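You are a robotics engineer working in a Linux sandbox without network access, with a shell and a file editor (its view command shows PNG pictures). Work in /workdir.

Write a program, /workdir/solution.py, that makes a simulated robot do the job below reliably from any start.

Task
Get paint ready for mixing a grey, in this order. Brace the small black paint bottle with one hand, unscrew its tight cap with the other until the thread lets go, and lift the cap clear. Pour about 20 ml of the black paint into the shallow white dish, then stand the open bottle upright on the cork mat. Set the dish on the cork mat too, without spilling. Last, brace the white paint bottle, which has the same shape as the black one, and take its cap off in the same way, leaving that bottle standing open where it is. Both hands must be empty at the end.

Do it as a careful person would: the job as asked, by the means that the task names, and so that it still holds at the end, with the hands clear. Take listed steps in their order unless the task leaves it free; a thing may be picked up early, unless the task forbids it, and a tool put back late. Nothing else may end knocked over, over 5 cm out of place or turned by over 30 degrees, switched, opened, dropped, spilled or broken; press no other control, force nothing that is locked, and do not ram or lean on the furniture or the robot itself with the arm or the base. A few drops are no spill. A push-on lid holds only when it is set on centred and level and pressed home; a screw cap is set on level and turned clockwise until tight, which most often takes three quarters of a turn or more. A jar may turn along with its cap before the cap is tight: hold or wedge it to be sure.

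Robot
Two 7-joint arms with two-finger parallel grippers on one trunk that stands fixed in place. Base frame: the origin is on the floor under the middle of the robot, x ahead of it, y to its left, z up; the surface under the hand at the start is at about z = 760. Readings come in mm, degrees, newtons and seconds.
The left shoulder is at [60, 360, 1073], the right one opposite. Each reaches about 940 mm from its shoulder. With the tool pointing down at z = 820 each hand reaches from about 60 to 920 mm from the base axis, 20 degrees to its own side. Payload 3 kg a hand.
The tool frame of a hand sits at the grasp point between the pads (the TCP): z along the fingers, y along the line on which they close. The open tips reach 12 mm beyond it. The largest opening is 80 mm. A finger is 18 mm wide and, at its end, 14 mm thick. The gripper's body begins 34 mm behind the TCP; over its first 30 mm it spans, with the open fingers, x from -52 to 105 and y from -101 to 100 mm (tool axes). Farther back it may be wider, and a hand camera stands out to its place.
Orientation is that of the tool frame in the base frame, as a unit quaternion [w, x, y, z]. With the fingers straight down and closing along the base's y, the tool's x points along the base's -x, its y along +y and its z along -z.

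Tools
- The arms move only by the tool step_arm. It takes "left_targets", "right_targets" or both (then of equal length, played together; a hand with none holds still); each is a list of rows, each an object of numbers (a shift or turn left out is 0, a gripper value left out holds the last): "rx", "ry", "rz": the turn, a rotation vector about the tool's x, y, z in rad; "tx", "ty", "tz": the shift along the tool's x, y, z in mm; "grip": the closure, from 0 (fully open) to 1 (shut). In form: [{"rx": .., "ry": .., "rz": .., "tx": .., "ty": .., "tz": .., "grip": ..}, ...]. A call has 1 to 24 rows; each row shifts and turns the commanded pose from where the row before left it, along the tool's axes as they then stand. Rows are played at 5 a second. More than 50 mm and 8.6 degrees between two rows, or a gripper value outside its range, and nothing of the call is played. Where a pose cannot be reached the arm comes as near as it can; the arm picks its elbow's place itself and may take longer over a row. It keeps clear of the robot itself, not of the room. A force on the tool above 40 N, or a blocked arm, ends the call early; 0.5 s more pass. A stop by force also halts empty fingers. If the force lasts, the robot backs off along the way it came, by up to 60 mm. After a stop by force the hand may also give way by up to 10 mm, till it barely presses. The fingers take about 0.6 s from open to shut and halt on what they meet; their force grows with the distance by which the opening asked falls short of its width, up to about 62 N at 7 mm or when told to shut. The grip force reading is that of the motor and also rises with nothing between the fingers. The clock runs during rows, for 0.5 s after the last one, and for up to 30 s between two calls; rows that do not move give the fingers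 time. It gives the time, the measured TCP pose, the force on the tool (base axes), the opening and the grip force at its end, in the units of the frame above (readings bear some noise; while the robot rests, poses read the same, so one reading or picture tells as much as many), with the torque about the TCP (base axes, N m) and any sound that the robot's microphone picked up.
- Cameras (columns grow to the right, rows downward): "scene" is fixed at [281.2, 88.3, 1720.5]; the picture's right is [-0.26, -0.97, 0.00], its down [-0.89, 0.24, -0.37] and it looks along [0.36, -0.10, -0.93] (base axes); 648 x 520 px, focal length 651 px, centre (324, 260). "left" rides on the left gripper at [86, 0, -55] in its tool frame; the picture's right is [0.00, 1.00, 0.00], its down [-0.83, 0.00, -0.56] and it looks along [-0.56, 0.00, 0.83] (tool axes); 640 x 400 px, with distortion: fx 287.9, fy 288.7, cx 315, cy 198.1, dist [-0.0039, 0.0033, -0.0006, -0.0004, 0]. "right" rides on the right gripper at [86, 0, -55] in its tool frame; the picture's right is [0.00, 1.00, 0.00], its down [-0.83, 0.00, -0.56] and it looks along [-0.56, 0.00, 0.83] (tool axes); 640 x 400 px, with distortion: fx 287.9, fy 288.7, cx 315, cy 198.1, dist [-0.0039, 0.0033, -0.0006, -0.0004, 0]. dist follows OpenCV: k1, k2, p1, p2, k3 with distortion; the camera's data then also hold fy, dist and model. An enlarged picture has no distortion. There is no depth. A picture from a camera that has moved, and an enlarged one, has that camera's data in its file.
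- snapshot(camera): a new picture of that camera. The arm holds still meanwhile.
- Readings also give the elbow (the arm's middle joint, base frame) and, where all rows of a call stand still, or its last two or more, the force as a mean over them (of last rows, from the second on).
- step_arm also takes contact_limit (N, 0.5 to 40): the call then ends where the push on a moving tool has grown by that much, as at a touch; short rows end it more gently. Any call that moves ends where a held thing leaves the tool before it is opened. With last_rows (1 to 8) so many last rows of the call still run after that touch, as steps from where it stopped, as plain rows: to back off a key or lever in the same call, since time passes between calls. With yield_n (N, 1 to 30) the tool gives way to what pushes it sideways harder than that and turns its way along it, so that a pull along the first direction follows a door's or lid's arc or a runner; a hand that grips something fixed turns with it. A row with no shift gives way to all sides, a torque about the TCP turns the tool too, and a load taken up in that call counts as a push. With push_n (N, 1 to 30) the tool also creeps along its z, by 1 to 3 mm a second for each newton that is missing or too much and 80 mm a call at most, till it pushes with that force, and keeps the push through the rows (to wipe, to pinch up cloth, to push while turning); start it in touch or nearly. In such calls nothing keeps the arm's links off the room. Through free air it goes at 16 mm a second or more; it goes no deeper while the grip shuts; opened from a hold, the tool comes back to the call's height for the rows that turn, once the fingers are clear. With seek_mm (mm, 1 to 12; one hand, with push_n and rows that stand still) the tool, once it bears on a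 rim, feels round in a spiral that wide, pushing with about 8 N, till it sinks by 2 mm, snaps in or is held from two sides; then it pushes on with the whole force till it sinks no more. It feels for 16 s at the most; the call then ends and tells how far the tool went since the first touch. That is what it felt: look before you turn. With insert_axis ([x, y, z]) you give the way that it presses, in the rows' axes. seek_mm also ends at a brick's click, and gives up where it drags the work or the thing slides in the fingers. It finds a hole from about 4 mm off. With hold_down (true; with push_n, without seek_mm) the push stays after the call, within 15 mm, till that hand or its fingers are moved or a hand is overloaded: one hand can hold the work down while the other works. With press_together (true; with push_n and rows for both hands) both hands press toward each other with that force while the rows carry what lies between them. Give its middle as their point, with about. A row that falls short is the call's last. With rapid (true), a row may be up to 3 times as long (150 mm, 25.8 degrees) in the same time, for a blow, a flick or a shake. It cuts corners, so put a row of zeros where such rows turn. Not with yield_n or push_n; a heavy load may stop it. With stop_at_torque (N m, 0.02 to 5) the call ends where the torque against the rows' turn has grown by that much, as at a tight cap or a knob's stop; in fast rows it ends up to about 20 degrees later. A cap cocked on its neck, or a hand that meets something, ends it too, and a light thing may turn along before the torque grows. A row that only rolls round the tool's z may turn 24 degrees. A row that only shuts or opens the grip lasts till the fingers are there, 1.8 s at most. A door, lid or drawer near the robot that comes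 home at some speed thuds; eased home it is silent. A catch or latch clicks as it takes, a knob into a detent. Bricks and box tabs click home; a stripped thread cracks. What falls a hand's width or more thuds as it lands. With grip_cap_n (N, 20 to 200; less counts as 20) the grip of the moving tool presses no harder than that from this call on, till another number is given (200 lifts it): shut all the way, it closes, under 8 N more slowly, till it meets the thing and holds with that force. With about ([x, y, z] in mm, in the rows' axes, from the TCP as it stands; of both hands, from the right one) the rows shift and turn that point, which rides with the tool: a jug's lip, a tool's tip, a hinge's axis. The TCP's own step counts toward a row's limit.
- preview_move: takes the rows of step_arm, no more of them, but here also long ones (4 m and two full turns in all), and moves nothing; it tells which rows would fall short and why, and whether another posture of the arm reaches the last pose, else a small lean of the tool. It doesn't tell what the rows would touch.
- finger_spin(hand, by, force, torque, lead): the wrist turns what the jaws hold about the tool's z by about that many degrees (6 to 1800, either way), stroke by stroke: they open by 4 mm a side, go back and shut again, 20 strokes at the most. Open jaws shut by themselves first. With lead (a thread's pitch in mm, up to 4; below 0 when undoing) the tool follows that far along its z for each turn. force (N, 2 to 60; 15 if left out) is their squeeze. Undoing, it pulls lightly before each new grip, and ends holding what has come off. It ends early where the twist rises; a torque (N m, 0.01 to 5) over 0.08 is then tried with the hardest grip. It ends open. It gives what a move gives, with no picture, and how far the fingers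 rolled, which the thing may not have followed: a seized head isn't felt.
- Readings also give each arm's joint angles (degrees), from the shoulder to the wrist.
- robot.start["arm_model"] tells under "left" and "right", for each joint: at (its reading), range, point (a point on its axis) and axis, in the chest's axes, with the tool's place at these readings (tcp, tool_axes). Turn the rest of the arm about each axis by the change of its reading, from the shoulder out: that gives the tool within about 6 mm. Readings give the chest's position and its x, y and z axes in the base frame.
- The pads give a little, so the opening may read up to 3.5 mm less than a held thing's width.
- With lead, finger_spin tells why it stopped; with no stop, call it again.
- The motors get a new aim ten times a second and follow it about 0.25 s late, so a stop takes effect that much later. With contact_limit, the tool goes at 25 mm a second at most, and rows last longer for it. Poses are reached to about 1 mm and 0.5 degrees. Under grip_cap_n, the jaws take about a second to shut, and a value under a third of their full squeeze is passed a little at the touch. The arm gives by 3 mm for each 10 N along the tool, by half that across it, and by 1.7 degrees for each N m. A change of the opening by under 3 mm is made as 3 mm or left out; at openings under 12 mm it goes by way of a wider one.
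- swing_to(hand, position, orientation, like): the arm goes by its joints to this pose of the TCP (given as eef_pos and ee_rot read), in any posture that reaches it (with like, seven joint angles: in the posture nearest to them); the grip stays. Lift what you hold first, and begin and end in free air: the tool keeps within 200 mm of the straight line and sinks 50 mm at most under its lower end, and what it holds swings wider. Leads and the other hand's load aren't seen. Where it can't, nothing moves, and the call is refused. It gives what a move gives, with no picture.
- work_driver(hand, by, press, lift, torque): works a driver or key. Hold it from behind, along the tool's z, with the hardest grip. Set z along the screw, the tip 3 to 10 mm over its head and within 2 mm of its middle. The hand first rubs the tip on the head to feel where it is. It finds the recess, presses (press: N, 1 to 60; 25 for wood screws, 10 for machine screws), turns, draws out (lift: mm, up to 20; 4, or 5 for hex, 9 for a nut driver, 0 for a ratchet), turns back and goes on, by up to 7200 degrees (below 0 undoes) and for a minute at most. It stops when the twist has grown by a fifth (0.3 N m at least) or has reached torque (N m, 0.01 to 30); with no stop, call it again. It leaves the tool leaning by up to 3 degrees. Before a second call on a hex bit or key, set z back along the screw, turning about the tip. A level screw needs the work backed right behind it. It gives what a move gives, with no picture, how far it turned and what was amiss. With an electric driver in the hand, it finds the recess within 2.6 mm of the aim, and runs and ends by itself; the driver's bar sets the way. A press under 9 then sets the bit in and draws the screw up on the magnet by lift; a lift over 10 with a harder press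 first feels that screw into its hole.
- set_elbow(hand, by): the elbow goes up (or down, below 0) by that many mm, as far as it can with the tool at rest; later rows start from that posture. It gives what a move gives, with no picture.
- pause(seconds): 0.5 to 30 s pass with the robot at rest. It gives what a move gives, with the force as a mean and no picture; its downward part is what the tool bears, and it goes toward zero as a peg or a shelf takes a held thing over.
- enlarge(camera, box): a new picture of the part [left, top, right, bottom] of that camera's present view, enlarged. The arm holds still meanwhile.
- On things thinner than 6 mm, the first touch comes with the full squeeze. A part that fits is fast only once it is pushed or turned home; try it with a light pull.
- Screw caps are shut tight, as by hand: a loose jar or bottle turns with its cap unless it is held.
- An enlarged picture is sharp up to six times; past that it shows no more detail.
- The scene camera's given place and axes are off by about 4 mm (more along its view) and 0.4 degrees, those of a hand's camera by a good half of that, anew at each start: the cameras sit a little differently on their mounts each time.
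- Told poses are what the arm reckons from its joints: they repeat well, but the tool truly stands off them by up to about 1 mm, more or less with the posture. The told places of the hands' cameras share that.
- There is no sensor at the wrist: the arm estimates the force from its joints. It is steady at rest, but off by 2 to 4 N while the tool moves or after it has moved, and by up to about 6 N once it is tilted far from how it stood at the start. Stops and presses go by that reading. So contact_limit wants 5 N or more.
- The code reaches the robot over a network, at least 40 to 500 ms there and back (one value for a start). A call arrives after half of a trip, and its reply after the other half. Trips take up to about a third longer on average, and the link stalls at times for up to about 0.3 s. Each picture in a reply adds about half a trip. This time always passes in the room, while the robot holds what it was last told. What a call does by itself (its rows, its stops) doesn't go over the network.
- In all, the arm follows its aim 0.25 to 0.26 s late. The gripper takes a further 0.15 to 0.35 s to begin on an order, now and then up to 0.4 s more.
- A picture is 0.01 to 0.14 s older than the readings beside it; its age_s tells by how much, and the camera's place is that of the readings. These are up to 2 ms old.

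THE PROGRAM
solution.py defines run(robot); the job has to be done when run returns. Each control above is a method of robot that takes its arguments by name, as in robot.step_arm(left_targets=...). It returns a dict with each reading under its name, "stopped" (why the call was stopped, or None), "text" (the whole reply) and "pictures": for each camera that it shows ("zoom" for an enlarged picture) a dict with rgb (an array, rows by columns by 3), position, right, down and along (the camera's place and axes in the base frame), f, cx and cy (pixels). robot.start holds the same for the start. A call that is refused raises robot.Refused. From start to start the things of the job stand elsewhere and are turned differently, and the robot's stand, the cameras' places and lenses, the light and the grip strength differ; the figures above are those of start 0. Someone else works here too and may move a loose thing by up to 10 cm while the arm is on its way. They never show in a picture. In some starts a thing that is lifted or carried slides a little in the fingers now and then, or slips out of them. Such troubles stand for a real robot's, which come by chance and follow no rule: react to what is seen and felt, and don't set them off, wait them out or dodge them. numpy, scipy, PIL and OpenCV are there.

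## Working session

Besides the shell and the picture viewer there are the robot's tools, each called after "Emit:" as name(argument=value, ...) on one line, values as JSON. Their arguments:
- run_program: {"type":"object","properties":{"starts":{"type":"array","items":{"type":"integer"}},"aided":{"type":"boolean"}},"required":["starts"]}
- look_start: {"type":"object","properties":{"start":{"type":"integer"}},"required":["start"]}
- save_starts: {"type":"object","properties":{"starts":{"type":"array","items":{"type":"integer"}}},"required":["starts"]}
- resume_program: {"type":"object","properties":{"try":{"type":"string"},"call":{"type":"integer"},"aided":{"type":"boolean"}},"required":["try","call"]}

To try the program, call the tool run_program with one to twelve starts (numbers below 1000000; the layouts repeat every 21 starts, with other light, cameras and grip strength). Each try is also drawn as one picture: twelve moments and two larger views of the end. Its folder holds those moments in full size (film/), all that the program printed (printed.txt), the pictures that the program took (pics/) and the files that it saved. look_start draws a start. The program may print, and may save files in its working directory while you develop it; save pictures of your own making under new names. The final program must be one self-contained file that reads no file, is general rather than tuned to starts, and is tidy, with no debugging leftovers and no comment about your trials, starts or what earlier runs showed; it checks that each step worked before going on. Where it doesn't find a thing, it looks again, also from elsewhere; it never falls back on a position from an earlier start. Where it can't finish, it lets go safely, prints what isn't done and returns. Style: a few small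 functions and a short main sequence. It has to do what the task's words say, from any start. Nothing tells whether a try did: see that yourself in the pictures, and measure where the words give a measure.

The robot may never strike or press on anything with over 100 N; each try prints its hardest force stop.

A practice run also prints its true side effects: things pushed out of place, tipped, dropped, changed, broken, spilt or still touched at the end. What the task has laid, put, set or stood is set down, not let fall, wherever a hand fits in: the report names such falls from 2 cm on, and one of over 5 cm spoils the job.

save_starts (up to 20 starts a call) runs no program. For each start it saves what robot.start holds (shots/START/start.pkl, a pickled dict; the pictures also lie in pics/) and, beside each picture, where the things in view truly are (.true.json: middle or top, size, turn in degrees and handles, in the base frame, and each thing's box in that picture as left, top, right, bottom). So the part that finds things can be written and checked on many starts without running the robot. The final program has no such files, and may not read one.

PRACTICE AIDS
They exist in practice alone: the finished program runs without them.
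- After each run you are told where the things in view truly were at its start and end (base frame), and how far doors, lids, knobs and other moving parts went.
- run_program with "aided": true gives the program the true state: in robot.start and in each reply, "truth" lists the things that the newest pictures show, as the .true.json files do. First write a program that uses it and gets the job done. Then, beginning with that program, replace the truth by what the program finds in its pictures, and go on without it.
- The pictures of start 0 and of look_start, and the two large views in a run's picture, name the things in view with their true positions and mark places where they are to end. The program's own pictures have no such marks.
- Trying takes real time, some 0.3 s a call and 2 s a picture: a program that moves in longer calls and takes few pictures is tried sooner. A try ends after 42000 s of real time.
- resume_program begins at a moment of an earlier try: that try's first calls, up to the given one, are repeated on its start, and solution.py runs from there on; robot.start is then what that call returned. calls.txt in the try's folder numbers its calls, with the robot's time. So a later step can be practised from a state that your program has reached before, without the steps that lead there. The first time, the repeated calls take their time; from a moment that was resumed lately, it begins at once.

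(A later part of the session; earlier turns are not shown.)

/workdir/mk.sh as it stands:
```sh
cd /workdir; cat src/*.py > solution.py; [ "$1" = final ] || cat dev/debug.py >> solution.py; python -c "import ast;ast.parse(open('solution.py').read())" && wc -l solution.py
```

```bash
cd /workdir; cat src/h_act.py src/i_pour.py src/j_main.py; cat dev/debug.py; cat dev/t7.py; cat dev/sh.py
```

```text
# ---------------------------------------------------------------- handling

def holds(rig, hand, thing):
    return thing.width[0] < rig.gap(hand) < thing.width[1]


def take(rig, thing, way):
    """Bring the open hand round a thing, looking again at each stage, and grip it."""
    hand = way.hand
    if rig.holder(thing):
        return
    rig.jaws(hand, thing.opening)
    travel(rig, hand, way.first)
    for stage in (0, 1):
        look(rig, hand, thing)
        frame = pose(thing.place, axes(way.frames[0]))
        poses = thing.approach(frame @ way.grip) + [frame @ way.grip]
        rig.way_out[hand] = poses[stage::-1]
        rig.move(hand, poses[stage:stage + 2], step=18)
    look(rig)
    rig.jaws(hand, 0)
    if not holds(rig, hand, thing):
        rig.jaws(hand, thing.opening)
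        raise Lost(f"the {thing.name} was missed")
    rig.held[hand], rig.grip[hand], rig.way_out[hand] = thing, way.grip, []
    thing.home = thing.place if thing.home is None else thing.home
    thing.turned -= yaw_of(frame)


def carry(rig, hand, frames):
    thing = rig.held[hand]
    stopped = rig.glide(hand, [frame @ rig.grip[hand] for frame in frames], thing.pace, thing.pace / 4)
    if not holds(rig, hand, thing):
        let_go(rig, hand)
        raise Lost(f"the {thing.name} slipped out")
    if stopped:
        raise Retry(f"the {hand} hand was stopped: {stopped}")


def level_under(rig, place):
    return TABLE + rig.mat.height * (rig.mat.margin(place) > 0)


def lower(rig, hand):
    """Let what a hand holds down until it stands."""
    place = spot(rig.carried(hand))
    bottom = shifted(rig.aim[hand], (level_under(rig, place) - place[2] - 7) * Z)
    for _ in range(3):
        before = rig.aim[hand][2, 3]
        stopped = rig.glide(hand, [bottom], step=2, contact_limit=6)
        if not stopped or rig.aim[hand][2, 3] < bottom[2, 3] + 10 or before - rig.aim[hand][2, 3] < 1:
            return


def let_go(rig, hand):
    thing, frame = rig.held[hand], rig.carried(hand)
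    frame[2, 3] = level_under(rig, spot(frame))
    thing.frame, thing.turned = pose(spot(frame)), thing.turned + yaw_of(frame)
    rig.jaws(hand, thing.opening)
    rig.held[hand], rig.way_out[hand] = None, thing.approach(rig.aim[hand])[::-1]


def release(rig):
    """Stand down whatever the hands hold, and draw them back."""
    for hand in sorted(HANDS, key=lambda hand: not isinstance(rig.held[hand], Cap)):
        if isinstance(rig.held[hand], Cap):
            set_down(rig, rig.held[hand], to_side)
        elif rig.held[hand]:
            rest(rig)
            lower(rig, hand)
            let_go(rig, hand)
    rest(rig)


def fetch(rig, thing, errand):
    """A way to run an errand, after making room for it or changing hands if need be."""
    for _ in range(3):
        ways = plan(rig, thing, errand) or plan(rig, thing, errand)
        if ways:
            return ways[0]
        way = plan_change(rig, thing, lambda twin, same: plan(twin, same, errand))
        if way:
            deliver(rig, thing, way)
        elif rig.holder(thing) or errand is not to_pour:
            break
        else:
            way = plan_change(rig, rig.dish, lambda twin, _: plan(twin, twin.black, to_pour))
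            deliver(rig, rig.dish, way or fetch(rig, rig.dish, to_middle))
    raise Stuck(f"there is no way to carry the {thing.name}")


def deliver(rig, thing, way):
    """Carry a thing along a way, stand it there and draw back."""
    take(rig, thing, way)
    carry(rig, way.hand, way.frames[1:-1] + [shifted(way.frames[-1], (TABLE + LIFT - way.frames[-1][2, 3]) * Z)])
    if way.frames[-1][2, 3] > TABLE:
        look(rig)
    lower(rig, way.hand)
    let_go(rig, way.hand)
    rest(rig)


def set_down(rig, thing, errand):
    deliver(rig, thing, fetch(rig, thing, errand))


def unscrew(rig, cap, twist, slide):
    """Turn a cap back stroke by stroke, until a light pull takes it off."""
    hand, (first, last, lifted, away) = twist.hand, [shifted(f, slide) @ twist.grip for f in twist.frames]
    arc = np.degrees(norm(offset(first, last)[1]))
    rig.jaws(hand, cap.opening)
    travel(rig, hand, twist.first)
    rig.way_out[hand] = [lifted, away]
    rig.move(hand, cap.approach(first), step=18)
    for done in np.arange(0, 1200, arc):
        rise = [min(angle / 90, 3) * Z for angle in (done, done + arc)]
        rig.move(hand, [shifted(first, rise[0])], step=10, degrees=8)
        rig.jaws(hand, 0)
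        if not holds(rig, hand, cap):
            break
        rig.move(hand, [shifted(last, rise[1])], degrees=8)
        if done + arc > 350:
            if not rig.glide(hand, [shifted(last, 18 * Z)], step=1.5, contact_limit=9) and holds(rig, hand, cap):
                rig.held[hand], rig.grip[hand], rig.way_out[hand] = cap, twist.grip, []
                return carry(rig, hand, [tool @ np.linalg.inv(twist.grip) for tool in (lifted, away)])
            rig.move(hand, [shifted(last, rise[1])], step=3)
        rig.jaws(hand, cap.opening)
    rig.jaws(hand, cap.opening)
    raise Stuck("the cap did not come off")


def uncap(rig, bottle):
    """Brace a bottle with one hand, unscrew its cap with the other and put the cap aside."""
    if bottle.capped:
        release(rig)
        pair = plan_uncapping(rig, bottle)
        if not pair:
            deliver(rig, bottle, plan_change(rig, bottle, pairs_at) or fetch(rig, bottle, to_middle))
            raise Retry(f"the {bottle.name} had to be brought within reach of both hands")
        brace, twist = pair
        take(rig, bottle, brace)
        if brace.frames[1:]:
            carry(rig, brace.hand, brace.frames[1:-1])
            lower(rig, brace.hand)
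        cap = Cap("cap")
        unscrew(rig, cap, twist, (spot(rig.carried(brace.hand)) - spot(brace.frames[-1])) * (1 - Z))
        bottle.capped, bottle.parts = False, bottle.open_parts
        rig.caps.append(cap)
    for cap in rig.caps:
        if rig.holder(cap):
            set_down(rig, cap, to_side)


def leave_in_place(rig, bottle):
    """Let go of a bottle where it stood before it was braced."""
    hand = rig.holder(bottle)
    place = spot(rig.carried(hand)) if hand else bottle.place
    if norm((place - bottle.home)[:2]) > 8:
        set_down(rig, bottle, to_home)
    elif hand:
        let_go(rig, hand)
        rest(rig)


# ---------------------------------------------------------------- pouring

WANTED = 20.0
ML_PER_DEGREE = 2.6  # the most that a degree of tilt can pour from a bottle of this size


def lean(rig, way, tilts):
    """Take the bottle through tilts over the dish, swivelling as its way was planned."""
    yaws = np.unwrap([bearing(frame[:3, 1]) - 90 for frame in way.frames[-len(TILTS):]], period=360)
    carry(rig, way.hand, [pouring(rig.dish.place, np.interp(tilt, TILTS, yaws), tilt) for tilt in tilts])


def gauge(rig, way, tilt, wait=2.5):
    """The ml of paint in the dish after the bottle has been held at a tilt."""
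    lean(rig, way, [tilt])
    rig.call("pause", seconds=wait)
    return rig.dish.paint(rig.view(way.hand))


def pour(rig):
    """Tilt the bottle a little further each time, never so far that too much could run out."""
    way, bottle = fetch(rig, rig.black, to_pour), rig.black
    take(rig, bottle, way)
    carry(rig, way.hand, way.frames[1:1 - len(TILTS)])
    look(rig)
    try:
        lean(rig, way, [20, 40])
        look(rig, way.hand, rig.dish)
        amount = gauge(rig, way, max(bottle.poured_at - 20, 45), wait=0.5)
        while amount < WANTED - 1 and bottle.poured_at < TILTS[-1]:
            bottle.poured_at += min((WANTED + 0.5 - amount) / ML_PER_DEGREE, 5)
            amount = gauge(rig, way, bottle.poured_at)
            if amount > 5:
                amount = gauge(rig, way, bottle.poured_at - 20)
    finally:
        if rig.holder(bottle):
            now = np.degrees(np.arccos(np.clip(rig.carried(way.hand)[2, 2], -1, 1)))
            lean(rig, way, [tilt for tilt in TILTS[::-1] if tilt <= now])
    if amount < WANTED - 4:
        print(f"The bottle gave only {amount:.0f} ml.")


# ---------------------------------------------------------------- the job

STEPS = [("uncap the black bottle", lambda rig: uncap(rig, rig.black)),
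         ("pour the black paint", pour),
         ("stand the black bottle on the mat", lambda rig: set_down(rig, rig.black, to_mat)),
         ("set the dish on the mat", lambda rig: set_down(rig, rig.dish, to_mat)),
         ("uncap the white bottle", lambda rig: uncap(rig, rig.white)),
         ("leave the white bottle standing", lambda rig: leave_in_place(rig, rig.white))]


def recover(rig, trouble):
    if isinstance(trouble, Stuck):
        release(rig)
    rest(rig)
    if isinstance(trouble, Lost):
        survey(rig, jitter=30 if rig.bench else 0)


def run(robot):
    rig, todo, trouble = Rig(robot), list(STEPS), Lost()
    for _ in range(14):
        try:
            recover(rig, trouble)
            while todo:
                todo[0][1](rig)
                del todo[0]
            return
        except (Retry, robot.Refused) as error:
            print(f"Could not yet {todo[0][0]}: {error}")
            trouble = error
    try:
        release(rig)
    except (Retry, robot.Refused) as error:
        print(f"Could not draw back: {error}")
    print("Not done:", "; ".join(name for name, _ in todo))


# ================= development hooks (not part of the final program)
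import pickle as _pk, time as _tm, warnings as _w, traceback as _tb
_w.simplefilter("ignore")
_LOG = open("log.txt", "w"); _N = [0]; _T = [0.0]
def _say(*a): print("[%d %.0fs]" % (_N[0], _T[0]), *a, file=_LOG, flush=True)
def _r(v, n=1): return np.round(np.asarray(v, float), n).tolist()
_call = Rig.call
def _dcall(self, control, **k):
    reply = getattr(self.robot, control)(**k); _N[0] += 1; _T[0] = reply.get("time_s", _T[0])
    self.now.update({key: reply[key] for key in self.now if key in reply})
    h = k.get("hand") or next((x for x in HANDS if x + "_targets" in k), None)
    if h:
        rows = k.get(h + "_targets", [])
        _say("  ", control, h[0], len(rows), {a: b for a, b in k.items() if a in ("contact_limit",)} or "", rows[0].get("grip", "") if rows else "", _r(self.now[h + "_eef_pos"]), "F", _r(self.now[h + "_wrist_force"]), "gap", self.now[h + "_finger_gap"], "q", _r(self.posture(h), 0), reply["stopped"] or "", [l for l in reply["text"].split("\n") if "sound" in l.lower() or "heard" in l.lower()] or "")
    for t in reply.get("truth") or []: pass
    return reply["stopped"]
Rig.call = _dcall
_pic = Rig.picture; _SH = []
def _dpic(self, camera):
    out = _pic(self, camera); _N[0] += 1
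    _SH.append(dict(n=_N[0], t=_T[0], camera=camera, picture={k: v for k, v in out[0].items() if k != "rgb"}, jpg=cv2.imencode(".jpg", out[0]["rgb"], [1, 97])[1], cover=out[1], aim=deepcopy(self.aim), grip=deepcopy(self.grip), held={h: t and t.name for h, t in self.held.items()}, err=deepcopy(self.camera_error), tone=deepcopy(self.bench_tone), frames={t.name: t.frame for t in (self.black, self.white, self.dish, self.mat)}))
    return out
Rig.picture = _dpic
def _wrap(name, show=None):
    f = globals()[name]
    def g(*a, **k):
        t = _tm.process_time(); out = f(*a, **k)
        _say(name, *[getattr(x, "name", None) or getattr(x, "__name__", "") for x in a[1:]], show(out, *a) if show else "", "cpu %.1f" % (_tm.process_time() - t))
        return out
    globals()[name] = g
def _way(w): return "%s pitch %.0f cost %.0f %s" % (w.hand, np.degrees(np.arcsin(-w.grip[2, 2])), w.cost, [_r(np.r_[spot(f), yaw_of(f)], 0) for f in w.frames[:5]]) if w else None
def _things(o, rig, *a): return {t.name[:2]: _r(t.place) for t in (rig.black, rig.white, rig.dish, rig.mat)}
_wrap("survey", _things); _wrap("look", _things)
_wrap("plan", lambda o, *a: (len(o), _way(o[0] if o else None)))
_wrap("plan_uncapping", lambda o, *a: o and (_way(o[0]), _way(o[1])))
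_wrap("gauge", lambda o, rig, w, t, *a: "%.2f ml tilt %.1f %s" % (o, t, _r(rig.dish.__dict__.pop("note", []), 2)))
for _n in ("take", "lower", "let_go", "unscrew"): _wrap(_n)
_rec = recover
def recover(rig, trouble):
    _say("RECOVER", type(trouble).__name__, trouble); _RIG[:] = [rig]; _rec(rig, trouble)
_RIG = []
_run = run
def run(robot):
    try: _run(robot)
    except Exception: _say(_tb.format_exc()); print(_tb.format_exc()[-600:])
    finally:
        _pk.dump(_SH, open("shots.pkl", "wb"))
        if _RIG and _RIG[0].bench: _pk.dump(_RIG[0].bench.tops, open("tops.pkl", "wb"))
        print("calls", _N[0], "time", _T[0])
_g = gauge
def gauge(rig, way, tilt, wait=2.5):
    o = _g(rig, way, tilt, wait)
    if o > 5 and tilt < rig.black.poured_at - 10:
        for k in range(3):
            rig.call("pause", seconds=2); o2 = rig.dish.paint(rig.view(way.hand))
            _say("extra", "%.2f" % o2, _r(rig.dish.__dict__.pop("note", []), 2))
    return o
from sh import *
import time
def seat(self, view, frame):
    def contrast(frame):
        total = 0
        for part in self.parts:
            points, normals = view.outline(apply(frame, part))
            outer, inner = (view.read(view.tone, view.project(points) + side * normals) for side in (2, -2))
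            total += np.nansum(np.sqrt(norm(outer - inner)))
        return total
    tried = box(range(-5, 6), 0, range(-34, 5))
    sc=np.array([contrast(frame @ pose(shift)) for shift in tried]); k=sc.argmax()
    far=np.abs(tried[:,2]-tried[k,2])>6
    return tried[k],sc[k],sc[far].max()
for run in sys.argv[1:]:
  for d in sorted(glob.glob('/workdir/runs/'+run)):
    S=shots(d.split('/')[-1]); out=[]
    for n,s in S.items():
        h=s['camera']
        if h in HANDS and s['held'][h] and 'bottle' in s['held'][h]:
            b=Bottle('b'); b.parts=b.open_parts
            s['cover']=np.zeros((0,4)); v=vw(s)
            tool=pose(s['picture']['position'],np.array([s['picture'][k] for k in('right','down','along')]).T)@np.linalg.inv(LENS)
            t=time.time(); sh,a,b2=seat(b,v,tool@np.linalg.inv(s['grip'][h])); out.append('%d:%d,%d(%.2f)'%(n,sh[0],sh[2],b2/a))
    print(d.split('/')[-1],' '.join(out[:3]+out[3::3]),'%.2f'%(time.time()-t))
from lib import *
import pickle,warnings,glob
warnings.simplefilter('ignore')
def shots(run):
    d=glob.glob('/workdir/runs/'+run)[0]
    out={}
    for s in pickle.load(open(d+'/shots.pkl','rb')):
        s['picture']['rgb']=cv2.imdecode(s['jpg'],1); out[s['n']]=s
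    return out
def vw(s):
    v=View(s['picture'],s['err'].get(s['camera'],np.zeros(3)),s['cover']); v.sort(s['tone'].get(s['camera'],v.bench_tone())); return v
THINGS={'black bottle':Bottle('b',-1),'white bottle':Bottle('w'),'dish':Dish('d'),'cork mat':Mat('m')}
def draw(s,marks=True,label=''):
    im=s['picture']['rgb'].copy()
    if marks:
        v=vw(s)
        for n,f in s['frames'].items():
            for h in HANDS:
                if s['held'][h]==n: f=s['aim'][h]@np.linalg.inv(s['grip'][h])
            if f is None: continue
            for part in THINGS[n].parts:
                P=apply(f,part)
                if ((P-v.place)@v.axes[2]).min()>20:
                    for x,y in v.project(v.outline(P)[0]): cv2.circle(im,(int(round(x)),int(round(y))),1,(0,255,0),-1)
    cv2.putText(im,'%d %s %s'%(s['n'],s['camera'][0],label),(5,20),0,.7,(0,255,255),2)
    return im
if __name__=='__main__':
    S=shots(sys.argv[1]); ns=[n for n in eval(sys.argv[2]) if n in S]
    if len(sys.argv)>3: ns=[n for n in ns if S[n]['camera'][0] in sys.argv[3]]
    c=2 if len(ns)<5 else 3 if len(ns)<10 else 4
    save('/tmp/m.png',mont([draw(S[n],len(sys.argv)<5) for n in ns],c,*((640,400) if c==2 else (480,300) if c==3 else (400,250))))
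```

```bash
cd /workdir; ls runs; for d in runs/013*; do echo $d; grep -E "gauge|extra|RECOVER|Error" $d/log.txt | cut -c1-140 | tail -8; done
```

```text
003_start0
004_start0
005_start16
006_start16
007_start0
007_start1
007_start10
007_start11
007_start2
007_start3
007_start4
007_start5
007_start6
007_start7
007_start8
007_start9
008_start12
008_start13
008_start14
008_start15
008_start16
008_start17
008_start18
008_start19
008_start20
009_start16
010_start16
011_start16
012_start0
012_start1
012_start2
012_start3
012_start4
012_start5
013_start10
013_start11
013_start6
013_start7
013_start8
013_start9
runs/013_start10
[0 0s] RECOVER Lost 
    amount = gauge(rig, way, max(bottle.poured_at - 20, 45), wait=0.5)
  File "solution.py", line 1257, in gauge
TypeError: <lambda>() takes 4 positional arguments but 5 were given
runs/013_start11
[0 0s] RECOVER Lost 
    amount = gauge(rig, way, max(bottle.poured_at - 20, 45), wait=0.5)
  File "solution.py", line 1257, in gauge
TypeError: <lambda>() takes 4 positional arguments but 5 were given
runs/013_start6
[0 0s] RECOVER Lost 
    amount = gauge(rig, way, max(bottle.poured_at - 20, 45), wait=0.5)
  File "solution.py", line 1257, in gauge
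TypeError: <lambda>() takes 4 positional arguments but 5 were given
runs/013_start7
[0 0s] RECOVER Lost 
    amount = gauge(rig, way, max(bottle.poured_at - 20, 45), wait=0.5)
  File "solution.py", line 1257, in gauge
TypeError: <lambda>() takes 4 positional arguments but 5 were given
runs/013_start8
[0 0s] RECOVER Lost 
    amount = gauge(rig, way, max(bottle.poured_at - 20, 45), wait=0.5)
  File "solution.py", line 1257, in gauge
TypeError: <lambda>() takes 4 positional arguments but 5 were given
runs/013_start9
[0 0s] RECOVER Lost 
    amount = gauge(rig, way, max(bottle.poured_at - 20, 45), wait=0.5)
  File "solution.py", line 1257, in gauge
TypeError: <lambda>() takes 4 positional arguments but 5 were given
```

```bash
cd /workdir; bash mk.sh
```

```text
1262 solution.py
```

Emit:
run_program(starts=[6,7,8,9,10,11])

```text
start 6: the program ran to its end; ended at 470 s after 311 calls; force stops 0; side effects: paint white tipped; paint white was pushed out of place; picture: runs/014_start6/film.png
truly, at the start (base frame, mm): black paint bottle middle [699.0, 405.0, 808.0], turned -90.0 degrees; paint dish middle [511.0, -106.0, 773.0], turned -17.0 degrees; cork piercing mat top [795.0, -35.0, 768.0], turned 90.0 degrees; white paint bottle middle [620.0, -176.0, 808.0], turned -133.0 degrees; lid middle [620.0, -176.0, 852.0], turned -133.0 degrees; lid middle [699.0, 405.0, 852.0], turned -90.0 degrees; punch lever middle [793.0, 130.0, 826.0], turned to -0.0 degrees (shut 0.0, open 24.0); black lacing cord middle [760.0, 296.0, 761.0]; awl middle [817.0, 258.0, 767.0], turned -93.0 degrees; water spray trigger middle [800.0, -589.0, 940.0], turned to -0.0 degrees (shut 0.0, open 20.0); blank tag middle [835.0, -350.0, 761.0], turned 90.0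 degrees; lever punch middle [802.0, 130.0, 782.0], turned 90.0 degrees; lid middle [921.0, -136.0, 818.0], turned -120.0 degrees; mask cut-out middle [795.0, 395.0, 761.0], turned -180.0 degrees; cork piercing mat middle [795.0, -35.0, 764.0], turned 90.0 degrees; medium jar middle [921.0, -136.0, 790.0], turned -120.0 degrees
truly, at the end (base frame, mm): black paint bottle middle [503.0, 35.0, 808.0], turned 173.0 degrees; paint dish middle [511.0, -106.0, 773.0], turned -17.0 degrees; cork piercing mat top [795.0, -35.0, 768.0], turned 90.0 degrees; white paint bottle middle [636.0, -243.0, 778.0], turned 175.0 degrees; marker pen cap middle [542.0, 738.0, 877.0], turned 90.0 degrees; marker pen cap middle [527.0, 752.0, 877.0], turned 90.0 degrees; lid middle [632.0, -286.0, 778.0], turned 175.0 degrees; water spray trigger middle [800.0, -589.0, 940.0], turned to -0.0 degrees (shut 0.0, open 20.0); masking tape middle [690.0, -560.0, 773.0], turned 90.0 degrees; marker pen middle [542.0, 738.0, 827.0], turned 90.0 degrees; marker pen middle [527.0, 752.0, 827.0], turned 90.0 degrees
truly, parts that move: punch lever turns from 0 (shut) to 24 (open) degrees: -0 at the start, -0 to -0 on the way, -0 at the end; water spray trigger turns from 0 (shut) to 20 (open) degrees: -0 at the start, -0 to -0 on the way, -0 at the end; binder clip handle turns from 0 (shut) to 32 (open) degrees: -0 at the start, -0 to -0 on the way, -0 at the end; punch pin slides from 0 (shut) to 6 (open) mm: -0 at the start, -0 to -0 on the way, -0 at the end
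Could not yet pour the black paint: the white bottle is not where it was
Could not yet pour the black paint: the white bottle was not found
Could not yet pour the black paint: the white bottle was not found
Could not yet pour the black paint: the white bottle was not found
Could not yet pour the black paint: the white bottle was not found
Could not yet pour the black paint: the white bottle was not found
Could not yet pour the black paint: the white bottle was not found
Could not yet pour the black paint: the white bottle was not found
Could not yet pour the black paint: the white bottle was not found
Could not yet pour the black paint: the white bottle was not found
Could not yet pour the black paint: the white bottle was not found
Could not yet pour the black paint: the white bottle was not found
Could not yet pour the black paint: the white bottle was not found
Could not yet pour the black paint: the white bottle was not found
Not done: pour the black paint; stand the black bottle on the mat; set the dish on the mat; uncap the white bottle; leave the white bottle standing
calls 311 time 469.8

start 7: the program ran to its end; ended at 338 s after 213 calls; force stops 0; side effects: none; picture: runs/014_start7/film.png
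truly, at the start (base frame, mm): black paint bottle middle [429.0, 310.0, 808.0], turned -144.0 degrees; paint dish middle [467.0, -35.0, 773.0], turned 139.0 degrees; cork piercing mat top [745.0, -85.0, 768.0], turned 90.0 degrees; white paint bottle middle [456.0, -262.0, 808.0], turned -71.0 degrees; lid middle [456.0, -262.0, 852.0], turned -71.0 degrees; lid middle [429.0, 310.0, 852.0], turned -144.0 degrees; punch lever middle [743.0, 80.0, 826.0], turned to -0.0 degrees (shut 0.0, open 24.0); black lacing cord middle [710.0, 245.0, 761.0]; awl middle [768.0, 208.0, 767.0], turned -93.0 degrees; mask cut-out middle [745.0, 345.0, 761.0], turned -180.0 degrees; lever punch middle [752.0, 80.0, 782.0], turned 90.0 degrees; cork piercing mat middle [745.0, -85.0, 764.0], turned 90.0 degrees
truly, at the end (base frame, mm): black paint bottle middle [729.0, -151.0, 816.0], turned -75.0 degrees; paint dish middle [742.0, -61.0, 781.0], turned 144.0 degrees; cork piercing mat top [745.0, -85.0, 768.0], turned 90.0 degrees; white paint bottle middle [457.0, -262.0, 808.0], turned -71.0 degrees; marker pen cap middle [492.0, 688.0, 877.0], turned 90.0 degrees; marker pen cap middle [477.0, 702.0, 877.0], turned 90.0 degrees; lid middle [558.0, -332.0, 768.0], turned -115.0 degrees; water spray trigger middle [750.0, -639.0, 940.0], turned to -0.0 degrees (shut 0.0, open 20.0); marker pen middle [492.0, 688.0, 827.0], turned 90.0 degrees; marker pen middle [477.0, 702.0, 827.0], turned 90.0 degrees; lid middle [448.0, 222.0, 768.0], turned -170.0 degrees; pen pot middle [500.0, 710.0, 809.0], turned 90.0 degrees; masking tape middle [640.0, -610.0, 773.0], turned 90.0 degrees; ball of twine middle [630.0, 700.0, 795.0], turned 90.0 degrees
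truly, parts that move: punch lever turns from 0 (shut) to 24 (open) degrees: -0 at the start, -0 to -0 on the way, -0 at the end; water spray trigger turns from 0 (shut) to 20 (open) degrees: -0 at the start, -0 to -0 on the way, -0 at the end; binder clip handle turns from 0 (shut) to 32 (open) degrees: -0 at the start, -0 to -0 on the way, -0 at the end; punch pin slides from 0 (shut) to 6 (open) mm: -0 at the start, -0 to -0 on the way, -0 at the end
calls 213 time 338.1

start 8: the program ran to its end; ended at 463 s after 247 calls; force stops 0; side effects: none; picture: runs/014_start8/film.png
truly, at the start (base frame, mm): black paint bottle middle [620.0, 168.0, 808.0], turned 107.0 degrees; paint dish middle [554.0, 23.0, 773.0], turned 140.0 degrees; cork piercing mat top [795.0, -35.0, 768.0], turned 90.0 degrees; white paint bottle middle [699.0, -297.0, 808.0], turned 89.0 degrees; lid middle [620.0, 168.0, 852.0], turned 107.0 degrees; lid middle [699.0, -297.0, 852.0], turned 89.0 degrees; punch lever middle [793.0, 130.0, 826.0], turned to -0.0 degrees (shut 0.0, open 24.0); black lacing cord middle [760.0, 295.0, 761.0]; lever punch middle [802.0, 130.0, 782.0], turned 90.0 degrees; awl middle [818.0, 258.0, 767.0], turned -93.0 degrees; mask cut-out middle [795.0, 395.0, 761.0], turned -180.0 degrees; cork piercing mat middle [795.0, -35.0, 764.0], turned 90.0 degrees
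truly, at the end (base frame, mm): black paint bottle middle [784.0, -95.0, 816.0], turned 103.0 degrees; paint dish middle [794.0, 5.0, 781.0], turned 137.0 degrees; cork piercing mat top [795.0, -35.0, 768.0], turned 90.0 degrees; white paint bottle middle [699.0, -296.0, 808.0], turned 89.0 degrees; marker pen cap middle [542.0, 738.0, 877.0], turned 90.0 degrees; marker pen cap middle [527.0, 752.0, 877.0], turned 90.0 degrees; water spray trigger middle [800.0, -589.0, 940.0], turned to -0.0 degrees (shut 0.0, open 20.0); masking tape middle [690.0, -560.0, 773.0], turned 90.0 degrees; marker pen middle [542.0, 738.0, 827.0], turned 90.0 degrees; marker pen middle [527.0, 752.0, 827.0], turned 90.0 degrees; lid middle [568.0, -167.0, 768.0], turned 79.0 degrees
truly, parts that move: punch lever turns from 0 (shut) to 24 (open) degrees: -0 at the start, -0 to -0 on the way, -0 at the end; water spray trigger turns from 0 (shut) to 20 (open) degrees: -0 at the start, -0 to -0 on the way, -0 at the end; binder clip handle turns from 0 (shut) to 32 (open) degrees: -0 at the start, -0 to -0 on the way, -0 at the end; punch pin slides from 0 (shut) to 6 (open) mm: -0 at the start, -0 to -0 on the way, -0 at the end
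calls 247 time 462.9

start 9: the program ran to its end; ended at 446 s after 213 calls; force stops 0; side effects: none; picture: runs/014_start9/film.png
truly, at the start (base frame, mm): black paint bottle middle [504.0, 248.0, 808.0], turned -84.0 degrees; paint dish middle [506.0, -113.0, 773.0], turned 21.0 degrees; cork piercing mat top [795.0, -135.0, 768.0], turned 90.0 degrees; white paint bottle middle [720.0, -289.0, 808.0], turned 39.0 degrees; lid middle [504.0, 248.0, 852.0], turned -84.0 degrees; lid middle [720.0, -289.0, 852.0], turned 39.0 degrees; cork piercing mat middle [795.0, -135.0, 764.0], turned 90.0 degrees; lid middle [921.0, -237.0, 818.0], turned -120.0 degrees; black lacing cord middle [760.0, 195.0, 761.0]; punch lever middle [793.0, 30.0, 826.0], turned to -0.0 degrees (shut 0.0, open 24.0); medium jar middle [921.0, -237.0, 790.0], turned -120.0 degrees; mask cut-out middle [795.0, 295.0, 761.0], turned -180.0 degrees; blank tag middle [835.0, -450.0, 761.0], turned 90.0 degrees; awl middle [818.0, 158.0, 767.0], turned -93.0 degrees; shallow paint pot middle [957.0, -269.0, 768.0], turned 90.0 degrees; lever punch middle [802.0, 30.0, 782.0], turned 90.0 degrees
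truly, at the end (base frame, mm): black paint bottle middle [797.0, -207.0, 816.0], turned -120.0 degrees; paint dish middle [789.0, -114.0, 781.0], turned 23.0 degrees; cork piercing mat top [795.0, -135.0, 768.0], turned 90.0 degrees; white paint bottle middle [720.0, -288.0, 808.0], turned 43.0 degrees; marker pen cap middle [542.0, 638.0, 877.0], turned 90.0 degrees; marker pen cap middle [527.0, 652.0, 877.0], turned 90.0 degrees; marker pen middle [542.0, 638.0, 827.0], turned 90.0 degrees; marker pen middle [527.0, 652.0, 827.0], turned 90.0 degrees; lid middle [591.0, 292.0, 768.0], turned -130.0 degrees; pen pot middle [550.0, 660.0, 809.0], turned 90.0 degrees; ball of twine middle [680.0, 650.0, 795.0], turned 90.0 degrees
truly, parts that move: punch lever turns from 0 (shut) to 24 (open) degrees: -0 at the start, -0 to -0 on the way, -0 at the end; binder clip handle turns from 0 (shut) to 32 (open) degrees: -0 at the start, -0 to -0 on the way, -0 at the end; punch pin slides from 0 (shut) to 6 (open) mm: -0 at the start, -0 to -0 on the way, -0 at the end; water spray trigger turns from 0 (shut) to 20 (open) degrees: -0 at the start, -0 to -0 on the way, -0 at the end
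calls 213 time 445.9

start 10: the program ran to its end; ended at 331 s after 205 calls; force stops 0; side effects: none; picture: runs/014_start10/film.png
truly, at the start (base frame, mm): black paint bottle middle [600.0, -24.0, 808.0], turned -178.0 degrees; paint dish middle [454.0, 27.0, 773.0], turned 49.0 degrees; cork piercing mat top [695.0, -35.0, 768.0], turned 90.0 degrees; white paint bottle middle [577.0, -242.0, 808.0], turned 120.0 degrees; punch lever middle [693.0, 130.0, 826.0], turned to -0.0 degrees (shut 0.0, open 24.0); lid middle [577.0, -242.0, 852.0], turned 120.0 degrees; awl middle [718.0, 258.0, 767.0], turned -93.0 degrees; black lacing cord middle [660.0, 295.0, 761.0]; lever punch middle [702.0, 130.0, 782.0], turned 90.0 degrees; lid middle [600.0, -24.0, 852.0], turned -178.0 degrees; mask cut-out middle [695.0, 395.0, 761.0], turned -180.0 degrees; long eyelash yarn middle [843.0, 279.0, 761.0]; cord offcut middle [865.0, 256.0, 761.0]; plastic card middle [836.0, 351.0, 767.0], turned 90.0 degrees; paint palette middle [850.0, 326.0, 765.0], turned 90.0 degrees; water spray trigger middle [700.0, -589.0, 940.0], turned to -0.0 degrees (shut 0.0, open 20.0)
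truly, at the end (base frame, mm): black paint bottle middle [672.0, 25.0, 816.0], turned 177.0 degrees; paint dish middle [688.0, -75.0, 781.0], turned 51.0 degrees; cork piercing mat top [695.0, -35.0, 768.0], turned 90.0 degrees; white paint bottle middle [577.0, -243.0, 808.0], turned 120.0 degrees; masking tape middle [590.0, -560.0, 773.0], turned 90.0 degrees; marker pen cap middle [442.0, 738.0, 877.0], turned 90.0 degrees; marker pen cap middle [427.0, 752.0, 877.0], turned 90.0 degrees; water spray middle [700.0, -620.0, 873.0], turned -90.0 degrees; sponge middle [700.0, -500.0, 776.0]; mask cut-out middle [695.0, 395.0, 761.0], turned -180.0 degrees; black lacing cord middle [660.0, 295.0, 761.0]; marker pen middle [442.0, 738.0, 827.0], turned 90.0 degrees; marker pen middle [427.0, 752.0, 827.0], turned 90.0 degrees; lid middle [675.0, -241.0, 768.0], turned 162.0 degrees; binder clip handle middle [758.0, -437.0, 775.0], turned to -0.0 degrees (shut 0.0, open 32.0)
truly, parts that move: punch lever turns from 0 (shut) to 24 (open) degrees: -0 at the start, -0 to -0 on the way, -0 at the end; water spray trigger turns from 0 (shut) to 20 (open) degrees: -0 at the start, -0 to -0 on the way, -0 at the end; binder clip handle turns from 0 (shut) to 32 (open) degrees: -0 at the start, -0 to -0 on the way, -0 at the end; punch pin slides from 0 (shut) to 6 (open) mm: -0 at the start, -0 to -0 on the way, -0 at the end
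calls 205 time 330.8

start 11: the program ran to its end; ended at 431 s after 247 calls; force stops 0; side effects: none; picture: runs/014_start11/film.png
truly, at the start (base frame, mm): black paint bottle middle [546.0, 103.0, 808.0], turned 103.0 degrees; paint dish middle [400.0, 146.0, 773.0], turned 87.0 degrees; cork piercing mat top [695.0, -35.0, 768.0], turned 90.0 degrees; white paint bottle middle [383.0, -62.0, 808.0], turned 80.0 degrees; lid middle [546.0, 103.0, 852.0], turned 103.0 degrees; punch lever middle [693.0, 130.0, 826.0], turned to -0.0 degrees (shut 0.0, open 24.0); lid middle [383.0, -62.0, 852.0], turned 80.0 degrees; black lacing cord middle [660.0, 296.0, 761.0]; awl middle [717.0, 258.0, 767.0], turned -93.0 degrees; lever punch middle [702.0, 130.0, 782.0], turned 90.0 degrees; lid middle [821.0, -136.0, 818.0], turned -120.0 degrees; mask cut-out middle [695.0, 395.0, 761.0], turned -180.0 degrees; cork piercing mat middle [695.0, -35.0, 764.0], turned 90.0 degrees; medium jar middle [821.0, -136.0, 790.0], turned -120.0 degrees; blank tag middle [735.0, -350.0, 761.0], turned 90.0 degrees; shallow paint pot middle [857.0, -169.0, 768.0], turned 90.0 degrees
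truly, at the end (base frame, mm): black paint bottle middle [673.0, -96.0, 816.0], turned 61.0 degrees; paint dish middle [692.0, -6.0, 781.0], turned 78.0 degrees; cork piercing mat top [695.0, -35.0, 768.0], turned 90.0 degrees; white paint bottle middle [382.0, -62.0, 808.0], turned 78.0 degrees; water spray trigger middle [700.0, -589.0, 940.0], turned to -0.0 degrees (shut 0.0, open 20.0); masking tape middle [590.0, -560.0, 773.0], turned 90.0 degrees; marker pen cap middle [442.0, 738.0, 877.0], turned 90.0 degrees; lid middle [566.0, 267.0, 768.0], turned 61.0 degrees; marker pen cap middle [427.0, 752.0, 877.0], turned 90.0 degrees; water spray middle [700.0, -620.0, 873.0], turned -90.0 degrees; sponge middle [700.0, -500.0, 776.0]; mask cut-out middle [695.0, 395.0, 761.0], turned -180.0 degrees; black lacing cord middle [660.0, 296.0, 761.0]; marker pen middle [442.0, 738.0, 827.0], turned 90.0 degrees; marker pen middle [427.0, 752.0, 827.0], turned 90.0 degrees; binder clip handle middle [758.0, -436.0, 775.0], turned to -0.0 degrees (shut 0.0, open 32.0)
truly, parts that move: punch lever turns from 0 (shut) to 24 (open) degrees: -0 at the start, -0 to -0 on the way, -0 at the end; binder clip handle turns from 0 (shut) to 32 (open) degrees: -0 at the start, -0 to -0 on the way, -0 at the end; water spray trigger turns from 0 (shut) to 20 (open) degrees: -0 at the start, -0 to -0 on the way, -0 at the end; punch pin slides from 0 (shut) to 6 (open) mm: -0 at the start, -0 to -0 on the way, -0 at the end
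Could not yet pour the black paint: the cork mat moved
Could not yet pour the black paint: the cork mat moved
calls 247 time 430.4
```

```bash
cd /workdir; sed -n 1,140p runs/014_start6/log.txt | cut -c1-260 | grep -v swing_to | sed -n 8,90p
```

```text
[26 40s]    step_arm l 8   [638.5, 414.2, 812.4] F [-1.0, 0.2, 0.7] gap 79.9 q [102.0, -66.0, -124.0, 130.0, 142.0, 45.0, -37.0]  
[29 40s] look  black bottle {'bl': [697.6, 404.7, 760.0], 'wh': [619.5, -176.2, 760.0], 'di': [510.4, -106.2, 760.0], 'co': [794.0, -35.5, 760.0]} cpu 0.1
[30 42s]    step_arm l 5   [698.3, 404.2, 812.5] F [-1.3, -0.2, -1.2] gap 79.9 q [110.0, -68.0, -124.0, 119.0, 145.0, 41.0, -37.0]  
[33 42s] look {'bl': [697.6, 404.7, 760.0], 'wh': [619.5, -176.2, 760.0], 'di': [510.4, -106.2, 760.0], 'co': [794.0, -35.5, 760.0]} cpu 0.1
[34 44s]    step_arm l 3  1.0 [698.1, 404.5, 812.7] F [-1.3, -0.2, -1.0] gap 33.1 q [110.0, -68.0, -124.0, 119.0, 145.0, 41.0, -37.0]  
[34 44s] take black bottle   cpu 0.3
[35 49s]    step_arm l 23   [564.9, 207.0, 830.3] F [2.0, -2.4, -1.9] gap 33.1 q [129.0, -60.0, -131.0, 115.0, 36.0, 63.0, 42.0]  
[36 52s]    step_arm l 13 {'contact_limit': 6}  [564.9, 206.1, 812.5] F [2.4, -2.9, -0.8] gap 33.1 q [130.0, -62.0, -132.0, 114.0, 36.0, 63.0, 41.0] stopped in row 12 (left hand): the force on the tool changed by as much as was asked; the commanded pose now li
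[36 52s] lower   cpu 0.0
[37 53s]    step_arm r 3  0.525 [470.7, -433.4, 1116.1] F [0.3, -2.4, 0.2] gap 38.2 q [-3.0, -11.0, -17.0, 123.0, 19.0, 91.0, -26.0]  
[40 59s]    step_arm r 6   [543.7, 196.9, 897.0] F [-0.5, 2.2, 1.8] gap 38.2 q [8.0, 50.0, 50.0, 97.0, -81.0, 41.0, -106.0]  
[41 60s]    step_arm r 5   [564.7, 205.7, 857.4] F [-1.3, 0.3, 2.2] gap 38.2 q [12.0, 56.0, 46.0, 90.0, -84.0, 39.0, -107.0]  
[42 62s]    step_arm r 3  1.0 [564.8, 205.6, 857.5] F [-1.2, 0.3, 2.4] gap 22.3 q [12.0, 56.0, 46.0, 90.0, -84.0, 39.0, -107.0]  
[43 64s]    step_arm r 8   [564.3, 206.3, 858.3] F [-1.2, -0.1, 0.5] gap 22.3 q [-4.0, 74.0, 65.0, 89.0, -65.0, 37.0, -193.0]  
[44 66s]    step_arm r 3  0.525 [564.3, 205.1, 858.7] F [-1.2, -1.1, 0.9] gap 38.5 q [-4.0, 74.0, 65.0, 89.0, -65.0, 37.0, -193.0]  
[45 68s]    step_arm r 8   [564.4, 205.9, 858.8] F [-0.4, 0.8, 0.2] gap 38.5 q [13.0, 55.0, 45.0, 90.0, -83.0, 38.0, -106.0]  
[46 70s]    step_arm r 3  1.0 [564.5, 205.9, 859.0] F [0.6, -0.5, 0.3] gap 22.3 q [13.0, 55.0, 45.0, 90.0, -82.0, 39.0, -107.0]  
[47 72s]    step_arm r 8   [563.9, 205.7, 859.7] F [0.6, -1.6, 1.5] gap 22.3 q [-4.0, 74.0, 64.0, 89.0, -64.0, 37.0, -194.0]  
[48 73s]    step_arm r 3  0.525 [563.9, 205.7, 859.7] F [0.2, -1.8, 1.4] gap 38.5 q [-4.0, 74.0, 64.0, 89.0, -64.0, 37.0, -194.0]  
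[49 76s]    step_arm r 8   [564.8, 205.2, 859.9] F [-1.7, 0.7, 0.2] gap 38.5 q [12.0, 55.0, 45.0, 90.0, -82.0, 38.0, -107.0]  
[50 77s]    step_arm r 3  1.0 [564.7, 205.2, 859.7] F [-1.9, 0.8, 0.1] gap 22.7 q [12.0, 55.0, 45.0, 90.0, -82.0, 38.0, -107.0]  
[51 79s]    step_arm r 8   [563.8, 205.1, 860.6] F [0.6, 0.9, 1.1] gap 22.7 q [-4.0, 73.0, 64.0, 89.0, -63.0, 36.0, -194.0]  
[52 81s]    step_arm r 3  0.525 [563.9, 205.0, 860.6] F [0.8, -1.7, 1.3] gap 37.4 q [-4.0, 74.0, 65.0, 89.0, -64.0, 37.0, -193.0]  
[53 83s]    step_arm r 8   [564.6, 204.9, 859.7] F [0.3, 0.0, 0.3] gap 37.4 q [13.0, 55.0, 44.0, 91.0, -81.0, 38.0, -107.0]  
[54 85s]    step_arm r 3  1.0 [564.5, 205.0, 859.8] F [0.3, 0.3, 0.4] gap 22.3 q [13.0, 55.0, 44.0, 91.0, -81.0, 38.0, -107.0]  
[55 87s]    step_arm r 8   [564.0, 205.2, 860.5] F [1.6, 0.1, -0.1] gap 22.3 q [-4.0, 73.0, 64.0, 89.0, -63.0, 36.0, -194.0]  
[56 89s]    step_arm r 3  0.525 [564.0, 204.3, 860.8] F [0.4, -0.6, 0.1] gap 38.5 q [-4.0, 73.0, 64.0, 90.0, -63.0, 36.0, -194.0]  
[57 91s]    step_arm r 8   [564.7, 204.6, 861.0] F [0.1, -0.7, -0.6] gap 38.5 q [14.0, 54.0, 42.0, 91.0, -80.0, 37.0, -107.0]  
[58 92s]    step_arm r 3  1.0 [563.5, 204.7, 861.2] F [0.4, -0.5, -0.7] gap 22.3 q [14.0, 54.0, 42.0, 91.0, -80.0, 37.0, -107.0]  
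[59 94s]    step_arm r 8   [563.4, 204.4, 861.6] F [0.5, -1.2, 1.1] gap 22.3 q [-4.0, 72.0, 64.0, 89.0, -62.0, 36.0, -194.0]  
[60 96s]    step_arm r 3  0.525 [563.4, 204.3, 861.6] F [0.2, -1.3, 0.7] gap 38.5 q [-4.0, 72.0, 64.0, 89.0, -62.0, 36.0, -194.0]  
[61 98s]    step_arm r 8   [563.9, 205.1, 861.6] F [0.9, 0.6, 1.9] gap 38.5 q [15.0, 53.0, 41.0, 91.0, -79.0, 36.0, -107.0]  
[62 100s]    step_arm r 3  1.0 [563.6, 204.7, 861.3] F [1.4, 0.8, 2.3] gap 22.3 q [15.0, 53.0, 41.0, 91.0, -79.0, 36.0, -107.0]  
[63 102s]    step_arm r 8   [563.3, 204.8, 861.4] F [0.3, 0.8, 0.7] gap 22.3 q [-3.0, 72.0, 63.0, 90.0, -62.0, 35.0, -194.0]  
[64 105s]    step_arm r 10 {'contact_limit': 9}  [564.0, 204.2, 875.6] F [-0.3, -0.4, 0.3] gap 22.3 q [-4.0, 71.0, 64.0, 90.0, -61.0, 36.0, -194.0]  
[65 106s]    step_arm r 6   [542.8, 116.3, 897.5] F [1.0, -0.1, 1.5] gap 22.3 q [-10.0, 48.0, 55.0, 111.0, -74.0, 23.0, -145.0]  
[65 106s] unscrew cap    cpu 0.1
[65 106s] plan cap to_side (431, 'right pitch 60 cost 328 [[543.0, 119.0, 884.0, 56.0], [543.0, 119.0, 884.0, 56.0], [559.0, 114.0, 831.0, 56.0], [575.0, 110.0, 778.0, 56.0], [575.0, 110.0, 760.0, 56.0]]') cpu 0.9
[65 106s] take cap   cpu 0.0
[66 110s]    step_arm r 8   [574.1, 107.9, 791.5] F [0.5, 0.0, 2.1] gap 22.3 q [-4.0, 60.0, 44.0, 101.0, -85.0, 18.0, -142.0]  
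[67 112s]    step_arm r 13 {'contact_limit': 6}  [574.0, 107.6, 775.4] F [-0.1, 0.9, 1.1] gap 22.3 q [-2.0, 62.0, 43.0, 100.0, -87.0, 17.0, -140.0] stopped in row 12 (right hand): the force on the tool changed by as much as was asked; the commanded pose now li
[67 112s] lower   cpu 0.0
[68 114s]    step_arm r 3  0.525 [574.0, 107.6, 775.4] F [0.1, 1.1, 0.6] gap 37.4 q [-2.0, 62.0, 43.0, 100.0, -87.0, 17.0, -140.0]  
[68 114s] let_go   cpu 0.0
[69 116s]    step_arm r 8   [560.7, 88.0, 904.3] F [-0.2, -1.1, 0.7] gap 37.4 q [-15.0, 47.0, 56.0, 113.0, -71.0, 21.0, -151.0]  
[71 121s] plan black bottle to_pour (0, None) cpu 0.8
[71 121s] plan black bottle to_pour (0, None) cpu 0.8
[71 121s] plan black bottle to_middle (76, 'left pitch 8 cost 1609 [[565.0, 206.0, 760.0, -104.0], [565.0, 206.0, 778.0, -104.0], [453.0, 203.0, 778.0, -109.0], [504.0, 36.0, 778.0, -108.0], [504.0, 36.0, 760.0, -108.0]]') cpu 0.3
[71 121s] plan black bottle to_pour (148, 'right pitch 18 cost 1389 [[504.0, 36.0, 760.0, -60.0], [504.0, 36.0, 778.0, -60.0], [508.0, 28.0, 778.0, -60.0], [467.0, -30.0, 778.0, -61.0], [467.0, -30.0, 778.0, -61.0]]') cpu 3.7
[71 121s] take black bottle   cpu 0.0
[72 130s]    step_arm l 17   [503.0, 35.3, 829.9] F [1.4, -3.3, -2.2] gap 33.1 q [141.0, -64.0, -124.0, 121.0, 43.0, 46.0, 39.0]  
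[73 133s]    step_arm l 13 {'contact_limit': 6}  [502.9, 36.0, 812.6] F [2.4, -2.4, -1.4] gap 33.1 q [143.0, -66.0, -126.0, 120.0, 43.0, 46.0, 38.0] stopped in row 12 (left hand): the force on the tool changed by as much as was asked; the commanded pose now li
[73 133s] lower   cpu 0.0
[74 135s]    step_arm l 3  0.0 [502.9, 36.0, 812.6] F [2.1, -2.5, -1.5] gap 79.6 q [143.0, -66.0, -126.0, 120.0, 43.0, 46.0, 38.0]  
[74 135s] let_go   cpu 0.0
[75 138s]    step_arm l 9   [522.1, 91.9, 932.8] F [1.6, -2.2, -1.9] gap 79.6 q [130.0, -50.0, -117.0, 126.0, 45.0, 56.0, 46.0]  
[79 145s] plan black bottle to_pour (145, 'right pitch 18 cost 1410 [[503.0, 36.0, 760.0, -50.0], [503.0, 36.0, 778.0, -50.0], [463.0, 7.0, 778.0, -59.0], [468.0, -30.0, 778.0, -61.0], [468.0, -30.0, 778.0, -61.0]]') cpu 3.7
[80 150s]    step_arm r 3  0.0 [470.9, -433.3, 1116.4] F [0.0, -1.8, 1.2] gap 79.6 q [-3.0, -11.0, -16.0, 123.0, 19.0, 91.0, -26.0]  
[85 154s] RECOVER Lost the white bottle is not where it was
[88 160s]    step_arm r 3  0.0 [470.8, -433.7, 1116.5] F [0.6, -2.0, 0.0] gap 79.6 q [-2.0, -11.0, -17.0, 123.0, 19.0, 91.0, -26.0]  
[95 169s]    step_arm l 3  0.0 [470.8, 433.4, 1115.7] F [1.4, -2.2, -0.4] gap 79.6 q [-3.0, -11.0, -17.0, 123.0, 19.0, 91.0, -26.0]  
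[101 177s] RECOVER Lost the white bottle was not found
[104 183s]    step_arm r 3  0.0 [470.9, -433.7, 1116.1] F [0.7, -2.6, 0.3] gap 79.6 q [-3.0, -11.0, -17.0, 123.0, 19.0, 91.0, -26.0]  
[113 194s]    step_arm l 3  0.0 [470.8, 432.8, 1116.2] F [1.7, -1.6, 0.4] gap 79.6 q [-3.0, -11.0, -16.0, 123.0, 19.0, 91.0, -26.0]  
[119 202s] RECOVER Lost the white bottle was not found
[122 208s]    step_arm r 3  0.0 [470.6, -433.6, 1116.0] F [0.2, -2.4, 0.8] gap 79.6 q [-3.0, -11.0, -17.0, 123.0, 19.0, 91.0, -26.0]  
[129 216s]    step_arm l 3  0.0 [470.6, 433.7, 1116.2] F [1.6, -0.7, -0.3] gap 79.6 q [-3.0, -11.0, -17.0, 123.0, 19.0, 91.0, -26.0]  
[137 226s] RECOVER Lost the white bottle was not found
[141 233s]    step_arm r 3  0.0 [475.4, -426.7, 1138.3] F [-0.7, -1.7, -1.9] gap 79.6 q [-3.0, -11.0, -15.0, 119.0, 18.0, 94.0, -23.0]  
[150 244s]    step_arm l 3  0.0 [470.7, 432.9, 1115.3] F [1.6, -3.1, -0.7] gap 79.6 q [-6.0, -11.0, -13.0, 123.0, 20.0, 91.0, -26.0]  
[156 252s] RECOVER Lost the white bottle was not found
```

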